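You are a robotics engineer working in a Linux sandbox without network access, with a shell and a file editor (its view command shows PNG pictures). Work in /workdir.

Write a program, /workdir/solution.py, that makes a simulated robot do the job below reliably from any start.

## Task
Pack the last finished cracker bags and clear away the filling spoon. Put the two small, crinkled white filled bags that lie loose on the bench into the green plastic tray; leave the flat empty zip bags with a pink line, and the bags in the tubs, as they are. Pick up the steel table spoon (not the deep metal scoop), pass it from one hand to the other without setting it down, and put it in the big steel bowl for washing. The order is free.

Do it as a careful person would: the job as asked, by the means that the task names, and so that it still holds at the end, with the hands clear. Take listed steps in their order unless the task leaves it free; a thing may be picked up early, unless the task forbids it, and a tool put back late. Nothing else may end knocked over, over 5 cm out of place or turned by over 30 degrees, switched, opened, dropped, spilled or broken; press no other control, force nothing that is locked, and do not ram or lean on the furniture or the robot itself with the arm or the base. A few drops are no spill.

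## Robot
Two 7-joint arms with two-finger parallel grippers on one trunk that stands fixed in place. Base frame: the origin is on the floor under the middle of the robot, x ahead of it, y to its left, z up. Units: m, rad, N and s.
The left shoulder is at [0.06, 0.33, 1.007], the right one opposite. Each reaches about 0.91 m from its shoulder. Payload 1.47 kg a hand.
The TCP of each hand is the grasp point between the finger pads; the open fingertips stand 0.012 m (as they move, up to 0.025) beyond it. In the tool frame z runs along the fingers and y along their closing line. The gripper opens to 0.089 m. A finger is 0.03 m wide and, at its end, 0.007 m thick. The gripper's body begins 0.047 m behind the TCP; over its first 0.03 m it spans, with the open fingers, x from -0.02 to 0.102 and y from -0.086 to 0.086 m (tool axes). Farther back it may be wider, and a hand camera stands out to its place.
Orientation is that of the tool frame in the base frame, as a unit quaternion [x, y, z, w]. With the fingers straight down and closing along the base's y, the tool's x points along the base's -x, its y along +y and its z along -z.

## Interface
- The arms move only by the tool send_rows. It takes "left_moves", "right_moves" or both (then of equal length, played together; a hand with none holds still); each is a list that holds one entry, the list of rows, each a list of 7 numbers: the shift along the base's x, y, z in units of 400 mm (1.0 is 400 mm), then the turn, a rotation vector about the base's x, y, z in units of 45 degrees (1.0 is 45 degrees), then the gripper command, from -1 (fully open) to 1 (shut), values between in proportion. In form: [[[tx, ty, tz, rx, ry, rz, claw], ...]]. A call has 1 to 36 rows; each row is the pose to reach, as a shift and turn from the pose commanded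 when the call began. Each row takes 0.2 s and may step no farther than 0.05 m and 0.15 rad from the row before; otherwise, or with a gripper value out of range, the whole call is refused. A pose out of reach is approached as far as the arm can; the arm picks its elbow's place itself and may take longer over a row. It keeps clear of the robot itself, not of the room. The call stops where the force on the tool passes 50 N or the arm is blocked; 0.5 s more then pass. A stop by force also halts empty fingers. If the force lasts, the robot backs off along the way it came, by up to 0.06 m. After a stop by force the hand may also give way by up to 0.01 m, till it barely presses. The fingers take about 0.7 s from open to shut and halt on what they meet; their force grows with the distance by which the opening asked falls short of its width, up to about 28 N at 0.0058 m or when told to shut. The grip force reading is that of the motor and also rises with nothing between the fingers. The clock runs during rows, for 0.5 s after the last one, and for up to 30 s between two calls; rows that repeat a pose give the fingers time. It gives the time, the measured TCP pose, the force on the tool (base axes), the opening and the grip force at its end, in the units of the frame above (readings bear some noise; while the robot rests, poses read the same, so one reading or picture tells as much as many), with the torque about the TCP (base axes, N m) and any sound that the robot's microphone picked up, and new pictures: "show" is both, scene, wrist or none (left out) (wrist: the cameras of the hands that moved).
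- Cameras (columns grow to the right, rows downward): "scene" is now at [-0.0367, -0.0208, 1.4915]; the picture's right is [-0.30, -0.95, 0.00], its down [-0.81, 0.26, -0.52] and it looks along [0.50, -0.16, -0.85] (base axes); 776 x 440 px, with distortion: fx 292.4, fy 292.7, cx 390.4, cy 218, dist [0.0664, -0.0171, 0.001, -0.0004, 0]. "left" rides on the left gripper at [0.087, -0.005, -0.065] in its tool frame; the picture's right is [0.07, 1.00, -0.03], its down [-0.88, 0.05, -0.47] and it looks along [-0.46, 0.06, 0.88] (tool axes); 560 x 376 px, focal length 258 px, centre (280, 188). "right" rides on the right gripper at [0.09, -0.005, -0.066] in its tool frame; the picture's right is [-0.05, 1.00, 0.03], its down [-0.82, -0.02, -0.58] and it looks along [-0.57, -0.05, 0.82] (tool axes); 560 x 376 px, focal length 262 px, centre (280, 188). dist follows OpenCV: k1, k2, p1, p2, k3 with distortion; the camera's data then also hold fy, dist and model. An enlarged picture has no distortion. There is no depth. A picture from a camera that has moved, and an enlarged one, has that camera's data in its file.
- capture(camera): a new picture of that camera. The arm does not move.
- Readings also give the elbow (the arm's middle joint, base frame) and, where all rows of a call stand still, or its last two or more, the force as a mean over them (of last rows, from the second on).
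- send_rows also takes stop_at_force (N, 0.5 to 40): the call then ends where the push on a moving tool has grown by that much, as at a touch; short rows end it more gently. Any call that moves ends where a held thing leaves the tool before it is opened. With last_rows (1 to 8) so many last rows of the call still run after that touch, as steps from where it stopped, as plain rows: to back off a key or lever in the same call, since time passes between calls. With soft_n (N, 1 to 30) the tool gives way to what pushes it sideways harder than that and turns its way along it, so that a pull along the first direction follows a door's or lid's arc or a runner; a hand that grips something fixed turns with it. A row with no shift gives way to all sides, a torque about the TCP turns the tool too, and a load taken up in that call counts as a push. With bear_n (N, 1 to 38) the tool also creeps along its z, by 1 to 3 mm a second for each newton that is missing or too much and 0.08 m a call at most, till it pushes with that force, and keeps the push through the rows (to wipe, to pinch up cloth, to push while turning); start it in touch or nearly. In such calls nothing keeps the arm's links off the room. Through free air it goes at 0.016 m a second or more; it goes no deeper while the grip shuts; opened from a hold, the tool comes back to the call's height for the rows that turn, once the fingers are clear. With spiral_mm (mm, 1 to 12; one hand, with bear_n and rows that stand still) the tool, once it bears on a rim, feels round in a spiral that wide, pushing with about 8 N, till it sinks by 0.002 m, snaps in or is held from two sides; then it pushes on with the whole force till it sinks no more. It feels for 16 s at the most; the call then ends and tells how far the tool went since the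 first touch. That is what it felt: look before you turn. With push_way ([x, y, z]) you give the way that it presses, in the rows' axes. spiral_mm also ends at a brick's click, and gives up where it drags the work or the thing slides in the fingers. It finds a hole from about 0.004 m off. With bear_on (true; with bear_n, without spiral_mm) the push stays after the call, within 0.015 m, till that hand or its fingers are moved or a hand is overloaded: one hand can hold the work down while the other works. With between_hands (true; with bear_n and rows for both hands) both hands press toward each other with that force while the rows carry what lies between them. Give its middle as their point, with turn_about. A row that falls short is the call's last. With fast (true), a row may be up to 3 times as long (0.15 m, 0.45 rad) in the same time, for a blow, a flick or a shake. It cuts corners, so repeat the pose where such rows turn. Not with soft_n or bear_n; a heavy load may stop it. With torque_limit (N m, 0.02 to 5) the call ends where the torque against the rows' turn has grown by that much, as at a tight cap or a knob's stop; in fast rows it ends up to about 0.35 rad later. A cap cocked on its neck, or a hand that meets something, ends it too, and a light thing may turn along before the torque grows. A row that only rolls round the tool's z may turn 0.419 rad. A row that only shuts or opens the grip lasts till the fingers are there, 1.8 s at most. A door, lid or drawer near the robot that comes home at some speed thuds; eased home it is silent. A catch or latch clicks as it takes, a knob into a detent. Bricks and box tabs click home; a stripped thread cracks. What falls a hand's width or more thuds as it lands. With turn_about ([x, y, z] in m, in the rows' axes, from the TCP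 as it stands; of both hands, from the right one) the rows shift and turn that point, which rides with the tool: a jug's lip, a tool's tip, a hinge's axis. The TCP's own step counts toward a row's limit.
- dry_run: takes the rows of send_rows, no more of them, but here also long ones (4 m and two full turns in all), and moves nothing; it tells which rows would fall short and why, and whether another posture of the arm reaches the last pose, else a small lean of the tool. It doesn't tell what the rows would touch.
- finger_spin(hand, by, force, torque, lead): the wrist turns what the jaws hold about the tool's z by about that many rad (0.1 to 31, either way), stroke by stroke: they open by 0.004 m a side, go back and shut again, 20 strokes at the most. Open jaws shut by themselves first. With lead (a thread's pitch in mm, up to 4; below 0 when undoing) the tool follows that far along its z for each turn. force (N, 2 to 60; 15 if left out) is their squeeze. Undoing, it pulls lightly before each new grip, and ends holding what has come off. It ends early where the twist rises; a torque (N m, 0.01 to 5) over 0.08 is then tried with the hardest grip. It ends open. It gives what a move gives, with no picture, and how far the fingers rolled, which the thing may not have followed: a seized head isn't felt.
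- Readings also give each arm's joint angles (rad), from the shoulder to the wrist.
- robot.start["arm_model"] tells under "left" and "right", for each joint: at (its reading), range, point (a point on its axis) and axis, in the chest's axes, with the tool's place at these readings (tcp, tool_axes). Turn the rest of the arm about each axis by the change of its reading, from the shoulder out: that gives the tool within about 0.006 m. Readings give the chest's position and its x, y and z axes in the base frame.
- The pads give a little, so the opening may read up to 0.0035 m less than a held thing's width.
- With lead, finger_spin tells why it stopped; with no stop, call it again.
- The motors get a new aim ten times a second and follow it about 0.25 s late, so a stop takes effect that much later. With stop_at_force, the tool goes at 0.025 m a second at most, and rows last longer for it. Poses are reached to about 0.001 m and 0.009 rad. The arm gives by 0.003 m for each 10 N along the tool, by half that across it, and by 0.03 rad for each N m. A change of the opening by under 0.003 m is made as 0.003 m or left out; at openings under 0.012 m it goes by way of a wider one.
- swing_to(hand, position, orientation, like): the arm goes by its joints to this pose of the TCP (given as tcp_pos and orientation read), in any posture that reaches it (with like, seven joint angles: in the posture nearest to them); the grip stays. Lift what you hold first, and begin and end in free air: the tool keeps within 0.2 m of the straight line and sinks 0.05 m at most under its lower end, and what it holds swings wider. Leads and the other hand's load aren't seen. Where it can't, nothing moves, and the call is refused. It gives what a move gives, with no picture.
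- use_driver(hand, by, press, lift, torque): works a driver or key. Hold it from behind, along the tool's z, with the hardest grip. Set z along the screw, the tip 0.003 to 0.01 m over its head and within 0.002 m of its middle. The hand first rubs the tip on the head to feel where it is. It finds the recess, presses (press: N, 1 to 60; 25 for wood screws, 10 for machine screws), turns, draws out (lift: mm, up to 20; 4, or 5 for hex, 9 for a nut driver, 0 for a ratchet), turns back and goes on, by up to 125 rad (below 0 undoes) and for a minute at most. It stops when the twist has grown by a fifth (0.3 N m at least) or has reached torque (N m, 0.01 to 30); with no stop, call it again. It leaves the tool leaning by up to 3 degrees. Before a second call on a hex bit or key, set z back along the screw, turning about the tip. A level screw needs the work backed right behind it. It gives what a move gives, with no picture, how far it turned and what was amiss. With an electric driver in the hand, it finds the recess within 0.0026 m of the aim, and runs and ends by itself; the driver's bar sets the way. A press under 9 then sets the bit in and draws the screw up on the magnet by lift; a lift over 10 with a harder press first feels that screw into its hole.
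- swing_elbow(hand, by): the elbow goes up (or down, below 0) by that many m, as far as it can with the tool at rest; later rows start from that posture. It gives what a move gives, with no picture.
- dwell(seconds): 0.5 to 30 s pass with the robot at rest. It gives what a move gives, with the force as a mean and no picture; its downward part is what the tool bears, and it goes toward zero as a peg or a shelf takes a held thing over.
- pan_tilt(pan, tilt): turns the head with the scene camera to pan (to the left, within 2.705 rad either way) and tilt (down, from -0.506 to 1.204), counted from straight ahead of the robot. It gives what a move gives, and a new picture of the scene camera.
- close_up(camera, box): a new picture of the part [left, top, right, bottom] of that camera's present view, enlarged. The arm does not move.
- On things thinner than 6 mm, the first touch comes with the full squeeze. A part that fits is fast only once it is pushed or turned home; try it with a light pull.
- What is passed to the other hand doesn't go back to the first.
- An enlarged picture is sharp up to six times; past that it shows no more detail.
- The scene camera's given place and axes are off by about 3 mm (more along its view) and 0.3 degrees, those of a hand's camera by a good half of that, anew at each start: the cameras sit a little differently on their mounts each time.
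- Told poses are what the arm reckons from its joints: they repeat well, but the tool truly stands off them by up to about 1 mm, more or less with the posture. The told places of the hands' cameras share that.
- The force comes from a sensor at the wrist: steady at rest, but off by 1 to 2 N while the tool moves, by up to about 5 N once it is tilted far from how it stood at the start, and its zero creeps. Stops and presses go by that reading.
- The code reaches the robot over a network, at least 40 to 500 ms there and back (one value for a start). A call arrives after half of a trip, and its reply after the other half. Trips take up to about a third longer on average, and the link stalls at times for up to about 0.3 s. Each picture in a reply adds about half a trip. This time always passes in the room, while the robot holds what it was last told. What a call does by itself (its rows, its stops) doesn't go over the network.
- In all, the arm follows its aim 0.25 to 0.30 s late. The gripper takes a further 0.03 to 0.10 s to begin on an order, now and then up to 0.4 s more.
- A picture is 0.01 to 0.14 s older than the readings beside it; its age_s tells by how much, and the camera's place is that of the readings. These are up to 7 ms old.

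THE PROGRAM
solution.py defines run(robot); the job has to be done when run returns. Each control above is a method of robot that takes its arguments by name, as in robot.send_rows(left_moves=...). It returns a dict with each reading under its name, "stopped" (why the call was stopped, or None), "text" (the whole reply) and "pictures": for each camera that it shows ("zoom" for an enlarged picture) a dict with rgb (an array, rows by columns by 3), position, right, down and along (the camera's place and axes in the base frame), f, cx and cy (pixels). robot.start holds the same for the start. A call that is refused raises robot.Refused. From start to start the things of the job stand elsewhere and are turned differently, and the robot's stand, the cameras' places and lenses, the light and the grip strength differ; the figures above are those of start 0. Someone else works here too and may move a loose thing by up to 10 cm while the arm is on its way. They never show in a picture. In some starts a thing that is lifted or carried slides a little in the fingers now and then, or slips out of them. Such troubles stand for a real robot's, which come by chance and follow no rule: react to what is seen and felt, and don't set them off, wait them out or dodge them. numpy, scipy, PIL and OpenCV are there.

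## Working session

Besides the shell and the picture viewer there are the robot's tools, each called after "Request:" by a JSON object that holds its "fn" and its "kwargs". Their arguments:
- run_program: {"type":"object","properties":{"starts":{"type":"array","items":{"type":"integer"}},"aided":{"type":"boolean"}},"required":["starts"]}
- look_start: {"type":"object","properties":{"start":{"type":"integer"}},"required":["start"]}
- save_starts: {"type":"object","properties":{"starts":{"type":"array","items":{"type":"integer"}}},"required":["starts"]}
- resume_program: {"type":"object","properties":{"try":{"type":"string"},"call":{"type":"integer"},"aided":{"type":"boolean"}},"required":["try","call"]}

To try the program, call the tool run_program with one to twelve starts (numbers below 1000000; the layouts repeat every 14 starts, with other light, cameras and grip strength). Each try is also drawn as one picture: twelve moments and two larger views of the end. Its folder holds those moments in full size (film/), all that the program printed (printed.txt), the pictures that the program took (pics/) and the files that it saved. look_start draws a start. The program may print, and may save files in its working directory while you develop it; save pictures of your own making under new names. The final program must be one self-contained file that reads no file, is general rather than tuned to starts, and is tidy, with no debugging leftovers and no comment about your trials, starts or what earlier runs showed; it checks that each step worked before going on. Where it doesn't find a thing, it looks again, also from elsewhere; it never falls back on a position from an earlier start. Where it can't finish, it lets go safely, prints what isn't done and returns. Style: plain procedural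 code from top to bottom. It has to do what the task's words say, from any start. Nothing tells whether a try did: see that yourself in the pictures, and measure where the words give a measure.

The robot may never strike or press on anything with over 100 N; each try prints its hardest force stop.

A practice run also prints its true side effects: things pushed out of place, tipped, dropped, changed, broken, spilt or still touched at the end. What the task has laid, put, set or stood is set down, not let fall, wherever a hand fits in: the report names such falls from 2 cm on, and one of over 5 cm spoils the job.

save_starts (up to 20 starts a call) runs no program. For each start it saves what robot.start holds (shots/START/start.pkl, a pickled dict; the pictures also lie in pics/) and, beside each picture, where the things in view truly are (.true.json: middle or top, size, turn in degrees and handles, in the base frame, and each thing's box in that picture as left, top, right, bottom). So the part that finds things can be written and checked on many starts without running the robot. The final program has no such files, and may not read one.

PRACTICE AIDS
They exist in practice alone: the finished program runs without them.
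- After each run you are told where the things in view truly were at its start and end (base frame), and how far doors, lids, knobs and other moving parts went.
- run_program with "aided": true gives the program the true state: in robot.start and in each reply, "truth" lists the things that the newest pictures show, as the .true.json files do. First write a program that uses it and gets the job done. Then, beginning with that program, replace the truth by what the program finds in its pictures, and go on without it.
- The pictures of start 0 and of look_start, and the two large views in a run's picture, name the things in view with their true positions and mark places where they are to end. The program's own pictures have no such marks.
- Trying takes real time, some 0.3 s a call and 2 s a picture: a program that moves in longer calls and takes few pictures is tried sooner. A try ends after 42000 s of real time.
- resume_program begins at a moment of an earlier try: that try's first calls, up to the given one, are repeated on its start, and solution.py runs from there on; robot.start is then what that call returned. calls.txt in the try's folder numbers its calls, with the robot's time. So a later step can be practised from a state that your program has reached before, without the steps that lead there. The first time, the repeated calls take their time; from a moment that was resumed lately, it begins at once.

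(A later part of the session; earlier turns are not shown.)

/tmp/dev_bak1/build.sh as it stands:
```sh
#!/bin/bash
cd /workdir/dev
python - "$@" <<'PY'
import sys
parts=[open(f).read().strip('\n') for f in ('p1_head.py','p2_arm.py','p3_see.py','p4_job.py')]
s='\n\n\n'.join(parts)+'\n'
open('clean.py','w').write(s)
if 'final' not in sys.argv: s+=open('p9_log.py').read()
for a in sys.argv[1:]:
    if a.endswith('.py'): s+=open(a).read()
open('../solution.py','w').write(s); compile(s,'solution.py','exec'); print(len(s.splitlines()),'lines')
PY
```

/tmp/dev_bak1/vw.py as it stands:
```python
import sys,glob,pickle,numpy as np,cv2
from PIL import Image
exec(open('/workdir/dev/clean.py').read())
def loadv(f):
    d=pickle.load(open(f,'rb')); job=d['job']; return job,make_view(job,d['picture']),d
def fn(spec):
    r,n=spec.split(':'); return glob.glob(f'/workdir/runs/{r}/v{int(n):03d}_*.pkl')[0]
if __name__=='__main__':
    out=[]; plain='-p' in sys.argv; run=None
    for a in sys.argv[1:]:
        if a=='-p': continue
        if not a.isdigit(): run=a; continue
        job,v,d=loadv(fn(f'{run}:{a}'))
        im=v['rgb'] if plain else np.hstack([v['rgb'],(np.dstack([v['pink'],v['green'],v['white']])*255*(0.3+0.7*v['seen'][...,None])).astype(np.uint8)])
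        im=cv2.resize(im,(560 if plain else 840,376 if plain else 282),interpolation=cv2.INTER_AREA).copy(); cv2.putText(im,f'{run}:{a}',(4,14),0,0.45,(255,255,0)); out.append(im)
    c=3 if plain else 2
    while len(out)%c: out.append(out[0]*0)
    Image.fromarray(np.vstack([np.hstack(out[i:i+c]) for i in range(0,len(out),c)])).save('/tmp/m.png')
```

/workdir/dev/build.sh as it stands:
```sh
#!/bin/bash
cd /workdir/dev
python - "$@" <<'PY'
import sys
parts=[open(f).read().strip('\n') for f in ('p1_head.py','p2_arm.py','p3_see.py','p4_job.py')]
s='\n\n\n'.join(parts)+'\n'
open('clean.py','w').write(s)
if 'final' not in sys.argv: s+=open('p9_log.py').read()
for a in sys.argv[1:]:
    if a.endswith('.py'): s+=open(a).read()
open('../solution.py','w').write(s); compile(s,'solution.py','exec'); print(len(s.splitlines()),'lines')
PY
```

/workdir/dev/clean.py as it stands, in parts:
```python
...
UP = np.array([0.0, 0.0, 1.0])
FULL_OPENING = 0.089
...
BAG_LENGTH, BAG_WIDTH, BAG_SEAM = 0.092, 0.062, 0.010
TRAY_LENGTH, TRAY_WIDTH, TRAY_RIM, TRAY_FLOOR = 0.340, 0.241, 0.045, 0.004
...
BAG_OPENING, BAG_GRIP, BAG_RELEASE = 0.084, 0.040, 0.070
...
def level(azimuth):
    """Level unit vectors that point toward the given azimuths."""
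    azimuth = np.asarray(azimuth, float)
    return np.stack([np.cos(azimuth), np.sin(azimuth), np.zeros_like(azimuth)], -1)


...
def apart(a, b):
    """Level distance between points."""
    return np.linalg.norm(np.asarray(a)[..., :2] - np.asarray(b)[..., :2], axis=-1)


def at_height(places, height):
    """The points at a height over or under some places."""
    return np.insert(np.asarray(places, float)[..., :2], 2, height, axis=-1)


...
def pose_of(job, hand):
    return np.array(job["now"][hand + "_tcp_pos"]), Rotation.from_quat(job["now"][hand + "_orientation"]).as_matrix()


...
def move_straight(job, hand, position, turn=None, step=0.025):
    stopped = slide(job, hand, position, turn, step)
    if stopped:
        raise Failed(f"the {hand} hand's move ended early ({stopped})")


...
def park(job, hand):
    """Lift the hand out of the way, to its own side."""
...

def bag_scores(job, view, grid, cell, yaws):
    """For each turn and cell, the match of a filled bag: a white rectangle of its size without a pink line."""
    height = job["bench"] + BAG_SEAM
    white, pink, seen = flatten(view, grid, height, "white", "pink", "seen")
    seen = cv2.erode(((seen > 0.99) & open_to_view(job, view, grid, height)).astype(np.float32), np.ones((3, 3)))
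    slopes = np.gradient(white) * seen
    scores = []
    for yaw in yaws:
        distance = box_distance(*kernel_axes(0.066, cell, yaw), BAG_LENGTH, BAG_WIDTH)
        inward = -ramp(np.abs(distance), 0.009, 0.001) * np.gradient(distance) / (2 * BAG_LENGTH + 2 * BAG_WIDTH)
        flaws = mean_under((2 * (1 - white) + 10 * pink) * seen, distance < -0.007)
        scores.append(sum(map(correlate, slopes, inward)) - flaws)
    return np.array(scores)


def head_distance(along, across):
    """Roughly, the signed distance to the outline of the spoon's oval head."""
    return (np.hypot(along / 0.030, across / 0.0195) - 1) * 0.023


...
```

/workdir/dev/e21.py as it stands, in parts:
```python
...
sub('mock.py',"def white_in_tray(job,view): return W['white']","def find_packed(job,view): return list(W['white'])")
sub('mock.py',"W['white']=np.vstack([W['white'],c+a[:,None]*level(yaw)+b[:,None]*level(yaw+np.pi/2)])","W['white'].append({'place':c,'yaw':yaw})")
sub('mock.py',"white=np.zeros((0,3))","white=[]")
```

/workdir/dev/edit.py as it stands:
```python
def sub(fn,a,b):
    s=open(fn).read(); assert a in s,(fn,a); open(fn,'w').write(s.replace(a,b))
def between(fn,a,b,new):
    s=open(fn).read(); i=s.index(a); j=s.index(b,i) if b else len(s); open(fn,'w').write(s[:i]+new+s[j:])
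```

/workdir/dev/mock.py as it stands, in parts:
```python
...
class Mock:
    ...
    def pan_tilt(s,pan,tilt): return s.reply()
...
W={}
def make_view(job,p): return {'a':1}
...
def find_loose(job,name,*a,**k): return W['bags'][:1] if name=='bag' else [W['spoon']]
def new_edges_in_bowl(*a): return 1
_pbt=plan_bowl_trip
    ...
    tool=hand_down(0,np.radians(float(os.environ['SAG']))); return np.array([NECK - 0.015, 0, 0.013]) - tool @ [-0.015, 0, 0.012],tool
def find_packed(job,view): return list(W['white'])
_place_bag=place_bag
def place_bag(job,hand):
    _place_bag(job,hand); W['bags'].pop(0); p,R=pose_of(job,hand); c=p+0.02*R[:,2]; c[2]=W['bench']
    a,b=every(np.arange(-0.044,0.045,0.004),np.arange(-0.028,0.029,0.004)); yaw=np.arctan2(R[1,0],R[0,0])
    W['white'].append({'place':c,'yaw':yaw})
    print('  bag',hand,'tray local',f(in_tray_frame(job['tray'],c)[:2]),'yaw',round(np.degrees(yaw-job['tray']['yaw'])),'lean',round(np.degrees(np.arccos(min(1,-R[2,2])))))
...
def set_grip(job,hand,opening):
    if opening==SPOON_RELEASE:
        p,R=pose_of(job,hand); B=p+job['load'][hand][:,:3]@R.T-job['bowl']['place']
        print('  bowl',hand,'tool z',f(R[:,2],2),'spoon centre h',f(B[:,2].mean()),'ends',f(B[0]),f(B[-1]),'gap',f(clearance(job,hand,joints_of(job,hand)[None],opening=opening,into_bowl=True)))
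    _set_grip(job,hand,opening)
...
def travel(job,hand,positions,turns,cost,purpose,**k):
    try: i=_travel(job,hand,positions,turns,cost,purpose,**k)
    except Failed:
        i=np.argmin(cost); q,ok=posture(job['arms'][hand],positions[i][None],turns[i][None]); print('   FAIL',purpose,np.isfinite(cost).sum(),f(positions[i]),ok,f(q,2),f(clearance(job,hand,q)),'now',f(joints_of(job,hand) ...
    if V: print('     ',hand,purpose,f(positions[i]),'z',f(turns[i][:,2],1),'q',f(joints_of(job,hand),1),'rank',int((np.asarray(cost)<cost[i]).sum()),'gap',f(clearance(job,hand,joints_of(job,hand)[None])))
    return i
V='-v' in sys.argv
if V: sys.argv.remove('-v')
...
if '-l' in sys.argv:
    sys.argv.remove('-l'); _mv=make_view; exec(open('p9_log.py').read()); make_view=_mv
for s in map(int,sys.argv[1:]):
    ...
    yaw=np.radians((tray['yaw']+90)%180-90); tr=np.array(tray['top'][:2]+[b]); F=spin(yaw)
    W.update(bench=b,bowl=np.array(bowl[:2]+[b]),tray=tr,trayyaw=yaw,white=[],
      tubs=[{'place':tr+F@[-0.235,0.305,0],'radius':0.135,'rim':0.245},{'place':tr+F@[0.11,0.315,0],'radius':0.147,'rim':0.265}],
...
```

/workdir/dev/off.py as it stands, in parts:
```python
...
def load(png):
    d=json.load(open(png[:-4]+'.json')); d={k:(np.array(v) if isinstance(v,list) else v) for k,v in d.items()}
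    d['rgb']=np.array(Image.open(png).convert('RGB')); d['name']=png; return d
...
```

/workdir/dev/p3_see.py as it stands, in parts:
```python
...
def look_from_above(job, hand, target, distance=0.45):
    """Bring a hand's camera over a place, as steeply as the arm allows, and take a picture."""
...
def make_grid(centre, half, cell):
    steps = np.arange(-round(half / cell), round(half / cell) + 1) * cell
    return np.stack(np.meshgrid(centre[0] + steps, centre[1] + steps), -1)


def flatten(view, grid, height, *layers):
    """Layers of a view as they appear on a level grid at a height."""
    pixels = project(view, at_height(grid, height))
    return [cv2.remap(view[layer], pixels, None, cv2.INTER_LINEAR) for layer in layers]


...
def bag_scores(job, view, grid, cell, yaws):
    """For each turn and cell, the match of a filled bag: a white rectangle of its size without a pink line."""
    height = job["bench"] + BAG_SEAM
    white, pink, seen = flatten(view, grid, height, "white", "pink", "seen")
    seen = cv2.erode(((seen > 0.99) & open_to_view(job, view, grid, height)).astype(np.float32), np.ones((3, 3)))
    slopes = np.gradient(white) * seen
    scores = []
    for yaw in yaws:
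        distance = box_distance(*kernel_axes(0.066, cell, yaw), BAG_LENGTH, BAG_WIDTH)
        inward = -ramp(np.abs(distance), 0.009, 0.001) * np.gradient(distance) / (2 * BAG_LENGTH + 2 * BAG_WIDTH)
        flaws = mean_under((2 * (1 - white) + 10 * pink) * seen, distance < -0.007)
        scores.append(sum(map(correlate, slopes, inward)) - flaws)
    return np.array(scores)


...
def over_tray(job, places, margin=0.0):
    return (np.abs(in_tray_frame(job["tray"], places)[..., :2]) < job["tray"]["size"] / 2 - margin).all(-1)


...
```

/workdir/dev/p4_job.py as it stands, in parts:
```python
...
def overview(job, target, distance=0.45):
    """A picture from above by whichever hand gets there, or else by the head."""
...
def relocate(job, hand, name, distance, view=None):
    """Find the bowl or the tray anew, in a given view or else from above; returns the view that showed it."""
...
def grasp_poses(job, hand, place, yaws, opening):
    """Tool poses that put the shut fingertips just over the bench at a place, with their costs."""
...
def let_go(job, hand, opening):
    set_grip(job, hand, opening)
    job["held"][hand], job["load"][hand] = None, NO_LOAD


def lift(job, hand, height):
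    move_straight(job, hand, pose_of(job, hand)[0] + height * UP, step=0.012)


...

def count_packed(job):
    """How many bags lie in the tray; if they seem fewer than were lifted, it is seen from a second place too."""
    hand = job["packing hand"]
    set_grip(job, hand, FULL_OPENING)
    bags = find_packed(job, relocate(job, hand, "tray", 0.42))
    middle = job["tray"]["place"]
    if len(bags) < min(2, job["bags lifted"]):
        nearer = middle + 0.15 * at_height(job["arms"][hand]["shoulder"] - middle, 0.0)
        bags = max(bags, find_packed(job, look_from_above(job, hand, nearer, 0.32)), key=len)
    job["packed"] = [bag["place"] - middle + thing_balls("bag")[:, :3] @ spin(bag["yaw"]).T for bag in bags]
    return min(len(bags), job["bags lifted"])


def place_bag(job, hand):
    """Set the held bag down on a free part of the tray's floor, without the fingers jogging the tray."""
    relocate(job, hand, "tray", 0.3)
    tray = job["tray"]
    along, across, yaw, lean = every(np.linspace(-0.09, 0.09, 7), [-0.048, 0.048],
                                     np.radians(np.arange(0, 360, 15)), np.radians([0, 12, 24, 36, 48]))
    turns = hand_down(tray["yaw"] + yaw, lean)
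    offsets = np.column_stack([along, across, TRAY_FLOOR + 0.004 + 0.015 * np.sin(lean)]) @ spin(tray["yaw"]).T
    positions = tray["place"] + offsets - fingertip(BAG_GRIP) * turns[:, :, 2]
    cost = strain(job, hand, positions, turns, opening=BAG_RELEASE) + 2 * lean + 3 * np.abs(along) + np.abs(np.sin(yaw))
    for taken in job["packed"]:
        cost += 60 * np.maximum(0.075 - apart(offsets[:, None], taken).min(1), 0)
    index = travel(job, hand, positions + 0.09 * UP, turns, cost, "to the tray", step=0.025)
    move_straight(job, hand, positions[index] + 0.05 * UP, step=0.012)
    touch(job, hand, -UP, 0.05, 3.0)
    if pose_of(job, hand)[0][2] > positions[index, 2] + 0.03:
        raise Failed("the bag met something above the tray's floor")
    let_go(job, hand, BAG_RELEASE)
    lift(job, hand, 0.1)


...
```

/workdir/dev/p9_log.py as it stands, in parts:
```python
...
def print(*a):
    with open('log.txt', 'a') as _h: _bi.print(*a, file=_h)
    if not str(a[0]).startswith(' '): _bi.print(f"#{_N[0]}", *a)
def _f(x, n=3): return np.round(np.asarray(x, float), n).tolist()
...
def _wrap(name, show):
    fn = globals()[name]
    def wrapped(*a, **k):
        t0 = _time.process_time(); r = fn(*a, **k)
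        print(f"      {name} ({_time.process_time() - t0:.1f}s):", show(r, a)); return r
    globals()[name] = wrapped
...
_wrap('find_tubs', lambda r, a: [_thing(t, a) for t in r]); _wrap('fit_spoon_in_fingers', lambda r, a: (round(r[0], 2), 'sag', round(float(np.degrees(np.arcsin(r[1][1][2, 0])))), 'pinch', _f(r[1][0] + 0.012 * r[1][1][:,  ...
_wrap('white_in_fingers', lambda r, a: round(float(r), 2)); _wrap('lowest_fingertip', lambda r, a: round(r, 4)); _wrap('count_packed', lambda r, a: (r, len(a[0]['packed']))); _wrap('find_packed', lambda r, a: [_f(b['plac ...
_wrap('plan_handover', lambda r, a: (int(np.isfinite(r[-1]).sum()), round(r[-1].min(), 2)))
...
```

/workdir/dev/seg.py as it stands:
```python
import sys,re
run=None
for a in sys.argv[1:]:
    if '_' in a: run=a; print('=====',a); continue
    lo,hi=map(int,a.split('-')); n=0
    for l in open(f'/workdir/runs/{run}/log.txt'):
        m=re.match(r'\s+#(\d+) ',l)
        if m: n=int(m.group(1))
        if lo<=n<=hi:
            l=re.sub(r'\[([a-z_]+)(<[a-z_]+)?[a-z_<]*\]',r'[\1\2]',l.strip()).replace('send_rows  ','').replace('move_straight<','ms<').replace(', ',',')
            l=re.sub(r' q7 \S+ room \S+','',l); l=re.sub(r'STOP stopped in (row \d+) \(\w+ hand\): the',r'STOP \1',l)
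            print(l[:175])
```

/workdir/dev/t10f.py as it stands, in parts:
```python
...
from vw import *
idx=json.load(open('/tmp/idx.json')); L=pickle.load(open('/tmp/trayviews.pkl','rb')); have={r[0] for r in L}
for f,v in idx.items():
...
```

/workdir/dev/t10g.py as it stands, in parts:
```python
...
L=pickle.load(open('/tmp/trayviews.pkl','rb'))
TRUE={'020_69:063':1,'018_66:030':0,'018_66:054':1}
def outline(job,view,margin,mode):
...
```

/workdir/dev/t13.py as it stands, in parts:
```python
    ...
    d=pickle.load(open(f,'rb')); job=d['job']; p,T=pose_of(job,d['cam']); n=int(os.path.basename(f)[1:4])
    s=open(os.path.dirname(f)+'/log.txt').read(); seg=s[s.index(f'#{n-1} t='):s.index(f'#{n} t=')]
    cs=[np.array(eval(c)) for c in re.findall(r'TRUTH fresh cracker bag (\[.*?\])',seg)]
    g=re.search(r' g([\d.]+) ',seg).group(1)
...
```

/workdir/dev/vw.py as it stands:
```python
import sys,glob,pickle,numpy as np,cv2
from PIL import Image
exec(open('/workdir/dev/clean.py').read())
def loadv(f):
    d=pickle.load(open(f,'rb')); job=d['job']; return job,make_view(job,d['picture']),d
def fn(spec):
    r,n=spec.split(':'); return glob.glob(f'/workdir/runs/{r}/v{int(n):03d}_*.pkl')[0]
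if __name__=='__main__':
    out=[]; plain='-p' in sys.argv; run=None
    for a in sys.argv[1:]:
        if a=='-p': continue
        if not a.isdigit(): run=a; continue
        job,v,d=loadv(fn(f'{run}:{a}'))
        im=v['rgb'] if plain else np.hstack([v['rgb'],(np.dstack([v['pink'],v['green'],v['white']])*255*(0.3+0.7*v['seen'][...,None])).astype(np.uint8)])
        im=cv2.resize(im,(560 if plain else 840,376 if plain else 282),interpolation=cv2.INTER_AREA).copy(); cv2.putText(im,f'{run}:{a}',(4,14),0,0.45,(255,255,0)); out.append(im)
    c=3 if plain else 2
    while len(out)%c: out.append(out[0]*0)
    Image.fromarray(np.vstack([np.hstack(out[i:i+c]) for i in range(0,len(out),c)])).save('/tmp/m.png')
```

```bash
cd /workdir/dev; export OMP_NUM_THREADS=1 OPENBLAS_NUM_THREADS=1; cat > e23.py <<'E'
from edit import *
between('p3_see.py','def find_packed','def new_edges_in_bowl','''def covered_in_tray(job, view):
    """The places on the tray's floor that bags cover, one for each 3 mm square.

    Glare is as white as a bag, but it fades smoothly into the floor, where a bag has a sharp edge.
    """
    grid = make_grid(job["tray"]["place"], 0.21, 0.003)
    places = at_height(grid, job["bench"])
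    white, tone, seen = flatten(view, grid, job["bench"] + TRAY_FLOOR + BAG_SEAM, "white", "tone", "seen")
    floor, tone = over_tray(job, places, 0.022), tone.mean(2)
    detail = cv2.GaussianBlur(np.abs(tone - cv2.GaussianBlur(tone, (0, 0), 1.2)), (0, 0), 1.0)
    smooth = floor & (detail < 0.011 + np.median(detail[floor]))
    _, patches = cv2.connectedComponents(smooth.astype(np.uint8), connectivity=4)
    covered = floor & (white * seen > 0.5) & ~np.isin(patches, patches[smooth & (white < 0.5)])
    return places[cv2.morphologyEx(covered.astype(np.uint8), cv2.MORPH_OPEN, np.ones((7, 7))) > 0]


''')
between('p4_job.py','def count_packed','def place_bag','''def count_packed(job):
    """How many bags lie in the tray, by the area that they cover; too few call for a look from another place."""
    hand = job["packing hand"]
    set_grip(job, hand, FULL_OPENING)
    covered = covered_in_tray(job, relocate(job, hand, "tray", 0.42))
    middle, one_bag = job["tray"]["place"], BAG_LENGTH * BAG_WIDTH / 0.003 ** 2
    if round(len(covered) / one_bag) < min(2, job["bags lifted"]):
        nearer = middle + 0.15 * at_height(job["arms"][hand]["shoulder"] - middle, 0.0)
        covered = max(covered, covered_in_tray(job, look_from_above(job, hand, nearer, 0.32)), key=len)
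    job["packed"] = covered - middle
    return min(round(len(covered) / one_bag), job["bags lifted"])


''')
sub('p4_job.py','''    for taken in job["packed"]:
        cost += 60 * np.maximum(0.075 - apart(offsets[:, None], taken).min(1), 0)
''','''    if len(job["packed"]):
        cost += 60 * np.maximum(0.06 - apart(offsets[:, None], job["packed"]).min(1), 0)
''')
sub('p9_log.py',"; _wrap('find_packed', lambda r, a: [_f(b['place'][:2]) for b in r])","; _wrap('covered_in_tray', lambda r, a: round(len(r) / 634, 2))")
sub('mock.py',"def find_packed(job,view): return list(W['white'])","def covered_in_tray(job,view): return W['white']")
sub('mock.py',"W['white'].append({'place':c,'yaw':yaw})","W['white']=np.vstack([W['white'],c+a[:,None]*level(yaw)+b[:,None]*level(yaw+np.pi/2)])")
sub('mock.py',"np.arange(-0.044,0.045,0.004),np.arange(-0.028,0.029,0.004)","np.arange(-0.045,0.046,0.003),np.arange(-0.0285,0.029,0.003)")
sub('mock.py',"white=[]","white=np.zeros((0,3))")
E
python e23.py; ./build.sh; cat > t12.py <<'E'
from vw import *
L=pickle.load(open('/tmp/trayviews.pkl','rb'))
TRUE={'020_69:063':1,'018_66:030':0,'018_66:054':1}
for noise in (0,3,6):
    A={0:[],1:[],2:[]}
    for f,n,job,pic in L:
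        name=f.split('/')[3].replace('start','')+':'+f.split('/')[4][1:4]
        pic={**pic,'rgb':(pic['rgb']+np.random.randn(*pic['rgb'].shape)*noise).round().clip(0,255).astype(np.uint8)}
        A[TRUE.get(name,min(n,2))].append((round(len(covered_in_tray(job,make_view(job,pic)))/634,2),name))
    print(noise,A[0],'\n one',sorted(A[1])[:3],sorted(A[1])[-3:],'\n two',sorted(A[2])[:4])
E
python t12.py; python mock.py 13 | grep "bag\|Tr\|Not\|rows"; python seg.py 022_start83 70-90 | grep -v "travel\|ms<" | cut -c1-140
```

```text
1460 lines
0 [(0.0, '018_66:030')] 
 one [(0.0, '020_45:035'), (0.89, '010_7:035'), (0.9, '010_8:031')] [(1.19, '020_47:036'), (1.25, '020_51:034'), (1.29, '020_69:063')] 
 two [(1.06, '018_30:060'), (1.19, '020_45:060'), (1.74, '022_97:064'), (1.75, '022_97:096')]
3 [(0.0, '018_66:030')] 
 one [(0.0, '020_45:035'), (0.89, '010_7:035'), (0.9, '010_8:031')] [(1.18, '020_47:036'), (1.22, '020_69:063'), (1.25, '020_51:034')] 
 two [(1.06, '018_30:060'), (1.17, '020_45:060'), (1.74, '022_97:064'), (1.75, '022_97:096')]
6 [(0.0, '018_66:030')] 
 one [(0.0, '020_45:035'), (0.11, '020_69:063'), (0.89, '010_7:035')] [(1.13, '022_79:035'), (1.18, '020_47:036'), (1.22, '020_51:034')] 
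 two [(1.06, '018_30:060'), (1.14, '020_45:060'), (1.74, '022_97:064'), (1.75, '022_97:096')]
  bag right tray local [-0.062, -0.048] yaw 0 lean 24
  bag right tray local [-0.062, 0.047] yaw 30 lean 36
  rows 702 min gap -0.022 ['clear_spoon', 'fetch_spoon', 'hand_over', 'let_go', 'set_grip', 'set_grip'] 7.1s
===== 022_start83
#71 t=188.5 [set_grip<pick_spoon] R rows 2 p[0.3548,-0.5366,1.127] w0.0401 g0.1 F[0.1,0.2,-0.1] gap 0.121
#73 t=194.0 capture right [look<aim]
find_loose (1.6s): ('spoon',[([0.51,0.067],314,1.32)])
#75 t=197.3 capture right [look<aim]
find_loose (1.3s): ('spoon',[([0.508,0.068],314,1.34)])
TRUTH spoon [0.595,0.075,0.722] yaw -45.0 tilt 11
#77 t=203.2 [touch<feel_bench] R rows 20 p[0.514,0.0625,0.7372] w0.0401 g0.1 F[0.4,0.0,0.6] gap 0.025 STOP row 13 force on the tool changed 
TRUTH spoon [0.594,0.074,0.722] yaw -45.0 tilt 17
lowest_fingertip (0.0s): 0.713
#79 t=206.2 [set_grip<pick_spoon] R rows 2 p[0.5135,0.0621,0.7394] w0.0 g22.9 F[0.2,0.2,0.0] gap 0.028
#80 t=206.2 capture right [look<look_at_neck_grip]
fit_spoon_in_fingers (0.2s): (0.07,'sag',-15,'pinch',[-0.008,0.0,0.009])
Trouble: the right hand doesn't have the spoon by its neck.
#81 t=208.0 [set_grip<back_off] R rows 2 p[0.5135,0.0621,0.7394] w0.0401 g0.1 F[0.2,0.1,0.1] gap 0.028
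#82 t=209.8 [back_off<recover] R rows 6 p[0.5134,0.0619,0.8088] w0.0401 g0.0 F[0.0,0.1,-0.4] gap 0.098
#85 t=218.2 capture left [look<look_from_above]
find_loose (2.2s): ('spoon',[([0.597,0.072],312,1.09)])
#87 t=226.1 [set_grip<pick_spoon] R rows 2 p[0.3556,-0.5367,1.1275] w0.0401 g0.0 F[0.2,0.2,0.1] gap 0.120
#89 t=230.8 capture right [look<aim]
find_loose (1.3s): ('spoon',[([0.593,0.073],314,1.26)])
```

```bash
cd /workdir/dev; export OMP_NUM_THREADS=1 OPENBLAS_NUM_THREADS=1; cat > e24.py <<'E'
from edit import *
between('p4_job.py','def count_packed','def place_bag','''def count_packed(job):
    """How many bags lie in the tray, by the area that they cover; too few call for looks from either side."""
    hand = job["packing hand"]
    set_grip(job, hand, FULL_OPENING)
    covered = covered_in_tray(job, relocate(job, hand, "tray", 0.42))
    middle, one_bag = job["tray"]["place"], BAG_LENGTH * BAG_WIDTH / 0.003 ** 2
    aside = 0.15 * np.cross(UP, job["arms"][hand]["shoulder"] - middle)
    for target in (middle + aside, middle - aside):
        if round(len(covered) / one_bag) < min(2, job["bags lifted"]):
            covered = max(covered, covered_in_tray(job, overview(job, target, 0.38)), key=len)
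    job["packed"] = covered - middle
    return min(round(len(covered) / one_bag), job["bags lifted"])


''')
E
python e24.py; ./build.sh; cat > t14.py <<'E'
import json,re
from vw import *
idx=json.load(open('/tmp/idx.json')); done=set(); out=[]
for f,v in idx.items():
    run=f.split('/')[3]
    if 'search' not in v['who'] or 'pack_bag' not in v['who'] or run in done or run<'015': continue
    done.add(run); job,view,d=loadv(f); t=job['tray']; c=job['leads']['bag'][0]
    a=level(t['yaw']); a*=np.sign((t['place']-c)@a); z=t['place']-0.225*a+0.095*np.cross(UP,a)
    r=[]
    for p,h in ((c,0.02),(z,0.04)):
        tone,w=flatten(view,make_grid(p,h,0.002),job['bench']+0.005,'tone','white'); tint=(tone[...,2]-tone[...,0])[w>0.8]
        r.append(np.percentile(tint,[10,50,90]) if len(tint) else np.zeros(3))
    out.append((r[1][1]-r[0][1],np.ptp(r[0]),np.ptp(r[1]),w.mean()))
print(len(out),np.percentile(out,[0,5,25,50,75,100],axis=0).round(3).T)
E
python t14.py
```

```text
1461 linesTraceback (most recent call last):
  File "/workdir/dev/t14.py", line 7, in <module>
    done.add(run); job,view,d=loadv(f); t=job['tray']; c=job['leads']['bag'][0]
                                                         ~~~~~~~~~~~~~~~~~~~^^^
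IndexError: list index out of range
```

```bash
cd /workdir/dev; export OMP_NUM_THREADS=1 OPENBLAS_NUM_THREADS=1; sed -i "s/; c=job\['leads'\]\['bag'\]\[0\]/\n    if not job['leads']['bag']: print('no lead',run); continue\n    c=job['leads']['bag'][0]/" t14.py; python t14.py
```

```text
no lead 015_start38
47 [[0.001 0.051 0.113 0.137 0.151 0.189]
 [0.007 0.023 0.028 0.036 0.041 0.058]
 [0.    0.    0.024 0.065 0.084 0.13 ]
 [0.    0.    0.336 0.931 0.949 0.97 ]]
```

```bash
cd /workdir/dev; export OMP_NUM_THREADS=1 OPENBLAS_NUM_THREADS=1; cp p3_see.py bak/p3_see_023.py; cat > e25.py <<'E'
from edit import *
sub('p3_see.py','''    """For each turn and cell, the match of a filled bag: a white rectangle of its size without a pink line."""
    height = job["bench"] + BAG_SEAM
    white, pink, seen = flatten(view, grid, height, "white", "pink", "seen")
''','''    """For each turn and cell, the match of a filled bag: a white rectangle of its size without a pink line.

    Where it lies on the empty zip bags, its edge shows as a step from their bluish white to its warmer one.
    """
    height = job["bench"] + BAG_SEAM
    white, pink, tone, seen = flatten(view, grid, height, "white", "pink", "tone", "seen")
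''')
sub('p3_see.py','''    slopes = np.gradient(white) * seen
''','''    amid_white = cv2.erode(white, np.ones((3, 3)), iterations=round(0.004 / cell)) > 0.8
    slopes = (np.gradient(white) + amid_white * np.gradient(tone[..., 0] - tone[..., 2]) / 0.15) * seen
''')
E
python e25.py; cat > x_zip.py <<'E'


_place_bag = place_bag; _once = []
def place_bag(job, hand):
    if _once: return _place_bag(job, hand)
    _once.append(1); p, T = pose_of(job, hand); t = job['tray']
    a = level(t['yaw']); a *= np.sign((t['place'] - p) @ a); rng = np.random.default_rng(int(p[0] * 1e5))
    z = t['place'] - rng.uniform(0.235, 0.28) * a + rng.uniform(0.02, 0.1) * np.cross(UP, a)
    positions, turns, cost = grasp_poses(job, hand, z, np.radians(np.arange(0, 360, 30)), BAG_RELEASE)
    i = travel(job, hand, positions + 0.09 * UP, turns, cost + 0.3 * rng.random(len(cost)), "x"); move_straight(job, hand, positions[i] + 0.018 * UP)
    let_go(job, hand, BAG_RELEASE); lift(job, hand, 0.1); print('set on zip', _f(z))
def clear_spoon(job): return True
def rest(job):
    park(job, 'left'); park(job, 'right'); job['robot'].pan_tilt(pan=-2.5, tilt=-0.4)
    return True
E
./build.sh x_zip.py; python - <<'E'
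from vw import *
job,v,d=loadv(fn('022_start97:71')); print(find_loose(job,'bag',v,[0.8,0],0.36,0.3))
job,v,d=loadv(fn('022_start97:41')); print(find_loose(job,'bag',v,[0.8,0],0.36,0.3))
E
sed "s/^V='-v' in sys.argv/exec(open('x_zip.py').read()); V=False/" mock.py > /tmp/mock2.py; PYTHONPATH=. python /tmp/mock2.py 0 10 | tail -22 | cut -c1-120
```

```text
1480 lines
[{'place': array([ 0.8      , -0.054    ,  0.7136278]), 'yaw': np.float64(1.3962634015954636), 'score': 0.5313525795936584}, {'place': array([ 0.8405   , -0.0545   ,  0.7136278]), 'yaw': np.float64(2.5830872929516078), 'score': 0.47757336497306824}, {'place': array([ 0.772    , -0.133    ,  0.7136278]), 'yaw': np.float64(1.3613568165555772), 'score': 0.3821786344051361}]
[{'place': array([0.721    , 0.       , 0.7136278]), 'yaw': np.float64(2.321287905152458), 'score': 0.909024715423584}, {'place': array([ 0.8      , -0.054    ,  0.7136278]), 'yaw': np.float64(1.3788101090755203), 'score': 0.4865880012512207}, {'place': array([ 0.8405   , -0.0545   ,  0.7136278]), 'yaw': np.float64(2.5830872929516078), 'score': 0.460739403963089}]Traceback (most recent call last):
  File "/tmp/mock2.py", line 2, in <module>
    from off import start,truth
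  File "/workdir/dev/off.py", line 1, in <module>
    import json,glob,os,pickle,numpy as np,cv2
ModuleNotFoundError: No module named 'cv2'
```

```bash
cd /workdir/dev; export OMP_NUM_THREADS=1 OPENBLAS_NUM_THREADS=1; cp /tmp/mock2.py mock2.py; python mock2.py 0 10 | grep -v grasp | cut -c1-120; cat > t15.py <<'E'
import json,re
from vw import *
import vw
s=open('bak/p3_see_023.py').read(); ns=dict(vw.__dict__); exec(s[s.index('def bag_scores'):s.index('def head_distance')],ns); old=ns['bag_scores']; new=vw.bag_scores
idx=json.load(open('/tmp/idx.json')); out=[]
fs=[f for f,v in idx.items() if 'pack_bag' in v['who'] and ('search' in v['who'] or 'aim' in v['who']) and f.split('/')[3][:3] in('018','020','022')][int(sys.argv[1])::2]
for f in fs:
    job,view,d=loadv(f); log=open(f.rsplit('/',1)[0]+'/log.txt').read()
    B=np.array([eval(c) for c in re.findall(r'TRUTH fresh cracker bag (\[.*?\])',log)]); B=B[B[:,2]<job['bench']+0.02]
    r=[]
    for fnc in (old,new):
        vw.bag_scores=fnc; H=find_loose(job,'bag',view,(job['tray']['place']+2*B[0])/3,0.3,0.3)
        r+=[max([h['score'] for h in H if apart(B,h['place']).min()>0.03],default=0),max([h['score'] for h in H if apart(B,h['place']).min()<0.03],default=np.nan)]
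    out.append((*r,f))
pickle.dump(out,open(f'/tmp/t15_{sys.argv[1]}.pkl','wb'))
E
(python t15.py 0 & python t15.py 1; wait); python - <<'E'
import pickle,numpy as np
o=pickle.load(open('/tmp/t15_0.pkl','rb'))+pickle.load(open('/tmp/t15_1.pkl','rb')); A=np.array([r[:4] for r in o])
print(len(A),'rows: old false, old true, new false, new true\n',np.nanpercentile(A,[0,5,50,95,99,100],axis=0).round(2).T)
for r in sorted(o,key=lambda r:-r[2])[:6]: print(np.round(r[:4],2),r[4][14:])
E
```

```text
start 0
  rows 207 min gap 0.018 ['keep_trying', 'pack_bag', 'place_bag', 'let_go', 'set_grip', 'set_grip'] 1.7s
start 10
  rows 142 min gap 0.027 ['feel_bench', 'feel_bench', 'touch', 'touch', 'slide', 'play'] 1.1s
242 rows: old false, old true, new false, new true
 [[0.   0.   0.38 0.53 0.55 0.56]
 [0.85 0.88 0.95 0.97 0.98 0.98]
 [0.   0.   0.38 0.53 0.55 0.57]
 [0.85 0.89 0.95 0.97 0.98 0.98]]
[0.56 0.85 0.57 0.87] 022_start65/v038_right.pkl
[0.56 0.95 0.55 0.96] 020_start69/v012_left.pkl
[0.42 0.96 0.55 0.96] 020_start34/v013_right.pkl
[0.53 0.93 0.55 0.93] 022_start151/v010_left.pkl
[0.53 0.95 0.55 0.95] 022_start69/v012_left.pkl
[0.56 0.88 0.55 0.9 ] 020_start47/v038_right.pklTraceback (most recent call last):
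  File "/workdir/dev/mock2.py", line 98, in <module>
    try: run(m)
         ~~~^^^
  File "<string>", line 1398, in run
  File "<string>", line 1369, in keep_trying
  File "<string>", line 1051, in pack_bag
  File "<string>", line 11, in place_bag
NameError: name '_f' is not defined. Did you mean: 'f'?
Traceback (most recent call last):
  File "/workdir/dev/mock2.py", line 98, in <module>
    try: run(m)
         ~~~^^^
  File "<string>", line 1398, in run
  File "<string>", line 1369, in keep_trying
  File "<string>", line 1051, in pack_bag
  File "<string>", line 5, in place_bag
  File "/workdir/dev/mock2.py", line 58, in place_bag
    _place_bag(job,hand); W['bags'].pop(0); p,R=pose_of(job,hand); c=p+0.02*R[:,2]; c[2]=W['bench']
    ~~~~~~~~~~^^^^^^^^^^
  File "/workdir/dev/mock2.py", line 58, in place_bag
    _place_bag(job,hand); W['bags'].pop(0); p,R=pose_of(job,hand); c=p+0.02*R[:,2]; c[2]=W['bench']
    ~~~~~~~~~~^^^^^^^^^^
  File "/workdir/dev/mock2.py", line 58, in place_bag
    _place_bag(job,hand); W['bags'].pop(0); p,R=pose_of(job,hand); c=p+0.02*R[:,2]; c[2]=W['bench']
    ~~~~~~~~~~^^^^^^^^^^
RecursionError: maximum recursion depth exceeded
```

```bash
cd /workdir/dev && ls -la && cat build.sh && cat x_zip.py && wc -l p*.py
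```

```text
total 476
drwxr-xr-x 3 agent agent  4096 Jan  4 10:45 .
drwxr-xr-x 7 agent agent  4096 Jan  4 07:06 ..
drwxr-xr-x 2 agent agent  4096 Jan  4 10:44 bak
-rw-r--r-- 1 agent agent  2404 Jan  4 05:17 base.py
-rw-r--r-- 1 agent agent   498 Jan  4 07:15 brief.py
-rwxr-xr-x 1 agent agent   444 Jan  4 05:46 build.sh
-rw-r--r-- 1 agent agent 69443 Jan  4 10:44 clean.py
-rw-r--r-- 1 agent agent  2451 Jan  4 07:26 data.py
-rw-r--r-- 1 agent agent  2017 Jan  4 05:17 e1.py
-rw-r--r-- 1 agent agent  1865 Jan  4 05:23 e2.py
-rw-r--r-- 1 agent agent  3290 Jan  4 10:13 e21.py
-rw-r--r-- 1 agent agent   999 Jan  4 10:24 e22.py
-rw-r--r-- 1 agent agent  2672 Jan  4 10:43 e23.py
-rw-r--r-- 1 agent agent   830 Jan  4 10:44 e24.py
-rw-r--r-- 1 agent agent   894 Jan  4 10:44 e25.py
-rw-r--r-- 1 agent agent  1795 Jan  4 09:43 e3.py
-rw-r--r-- 1 agent agent   228 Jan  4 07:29 edit.py
-rw-r--r-- 1 agent agent  1704 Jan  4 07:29 ev1.py
-rw-r--r-- 1 agent agent  1991 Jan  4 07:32 ev2.py
-rw-r--r-- 1 agent agent  2805 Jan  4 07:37 ev3.py
-rw-r--r-- 1 agent agent  2350 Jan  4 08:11 ev_hand.py
-rw-r--r-- 1 agent agent   883 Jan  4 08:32 flat.py
-rw-r--r-- 1 agent agent   589 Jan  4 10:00 idx.py
-rw-r--r-- 1 agent agent  1481 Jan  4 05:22 kin.py
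-rw-r--r-- 1 agent agent  7012 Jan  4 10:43 mock.py
-rw-r--r-- 1 agent agent  7032 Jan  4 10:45 mock2.py
-rw-r--r-- 1 agent agent  1920 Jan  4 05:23 mv.py
-rw-r--r-- 1 agent agent  3049 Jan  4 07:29 new1.py
-rw-r--r-- 1 agent agent  2246 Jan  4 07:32 new2.py
-rw-r--r-- 1 agent agent   948 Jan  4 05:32 off.py
-rw-r--r-- 1 agent agent  3913 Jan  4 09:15 p1_head.py
-rw-r--r-- 1 agent agent 17456 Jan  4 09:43 p2_arm.py
-rw-r--r-- 1 agent agent 19016 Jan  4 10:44 p3_see.py
-rw-r--r-- 1 agent agent 29054 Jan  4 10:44 p4_job.py
-rw-r--r-- 1 agent agent  4411 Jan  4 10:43 p9_log.py
-rw-r--r-- 1 agent agent   574 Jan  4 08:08 seg.py
-rw-r--r-- 1 agent agent   868 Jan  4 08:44 stats.py
-rw-r--r-- 1 agent agent   593 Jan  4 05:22 t1.py
-rw-r--r-- 1 agent agent   612 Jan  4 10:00 t10a.py
-rw-r--r-- 1 agent agent   932 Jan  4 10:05 t10b.py
-rw-r--r-- 1 agent agent  2006 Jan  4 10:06 t10c.py
-rw-r--r-- 1 agent agent  1376 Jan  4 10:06 t10d.py
-rw-r--r-- 1 agent agent  1686 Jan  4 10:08 t10e.py
-rw-r--r-- 1 agent agent   454 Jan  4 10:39 t10f.py
-rw-r--r-- 1 agent agent  2269 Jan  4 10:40 t10g.py
-rw-r--r-- 1 agent agent   540 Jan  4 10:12 t11.py
-rw-r--r-- 1 agent agent   578 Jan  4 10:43 t12.py
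-rw-r--r-- 1 agent agent   890 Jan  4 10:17 t13.py
-rw-r--r-- 1 agent agent   866 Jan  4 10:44 t14.py
-rw-r--r-- 1 agent agent  1004 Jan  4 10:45 t15.py
-rw-r--r-- 1 agent agent  2536 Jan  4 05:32 t2.py
-rw-r--r-- 1 agent agent  2799 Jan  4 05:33 t3.py
-rw-r--r-- 1 agent agent  4967 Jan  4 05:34 t4.py
-rw-r--r-- 1 agent agent  1216 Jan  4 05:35 t5.py
-rw-r--r-- 1 agent agent  1604 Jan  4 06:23 t6.py
-rw-r--r-- 1 agent agent  1483 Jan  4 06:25 t7.py
-rw-r--r-- 1 agent agent   481 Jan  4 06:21 t8.py
-rw-r--r-- 1 agent agent   721 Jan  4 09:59 t9.py
-rw-r--r-- 1 agent agent   903 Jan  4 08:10 tilts.py
-rw-r--r-- 1 agent agent  1022 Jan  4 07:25 vw.py
-rw-r--r-- 1 agent agent 81899 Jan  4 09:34 x_dry.py
-rw-r--r-- 1 agent agent  2093 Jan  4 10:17 x_lean.py
-rw-r--r-- 1 agent agent   962 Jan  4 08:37 x_wad.py
-rw-r--r-- 1 agent agent  1212 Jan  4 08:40 x_wad2.py
-rw-r--r-- 1 agent agent   858 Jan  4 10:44 x_zip.py
#!/bin/bash
cd /workdir/dev
python - "$@" <<'PY'
import sys
parts=[open(f).read().strip('\n') for f in ('p1_head.py','p2_arm.py','p3_see.py','p4_job.py')]
s='\n\n\n'.join(parts)+'\n'
open('clean.py','w').write(s)
if 'final' not in sys.argv: s+=open('p9_log.py').read()
for a in sys.argv[1:]:
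    if a.endswith('.py'): s+=open(a).read()
open('../solution.py','w').write(s); compile(s,'solution.py','exec'); print(len(s.splitlines()),'lines')
PY


_place_bag = place_bag; _once = []
def place_bag(job, hand):
    if _once: return _place_bag(job, hand)
    _once.append(1); p, T = pose_of(job, hand); t = job['tray']
    a = level(t['yaw']); a *= np.sign((t['place'] - p) @ a); rng = np.random.default_rng(int(p[0] * 1e5))
    z = t['place'] - rng.uniform(0.235, 0.28) * a + rng.uniform(0.02, 0.1) * np.cross(UP, a)
    positions, turns, cost = grasp_poses(job, hand, z, np.radians(np.arange(0, 360, 30)), BAG_RELEASE)
    i = travel(job, hand, positions + 0.09 * UP, turns, cost + 0.3 * rng.random(len(cost)), "x"); move_straight(job, hand, positions[i] + 0.018 * UP)
    let_go(job, hand, BAG_RELEASE); lift(job, hand, 0.1); print('set on zip', _f(z))
def clear_spoon(job): return True
def rest(job):
    park(job, 'left'); park(job, 'right'); job['robot'].pan_tilt(pan=-2.5, tilt=-0.4)
    return True
   96 p1_head.py
  339 p2_arm.py
  360 p3_see.py
  604 p4_job.py
   62 p9_log.py
 1461 total
```

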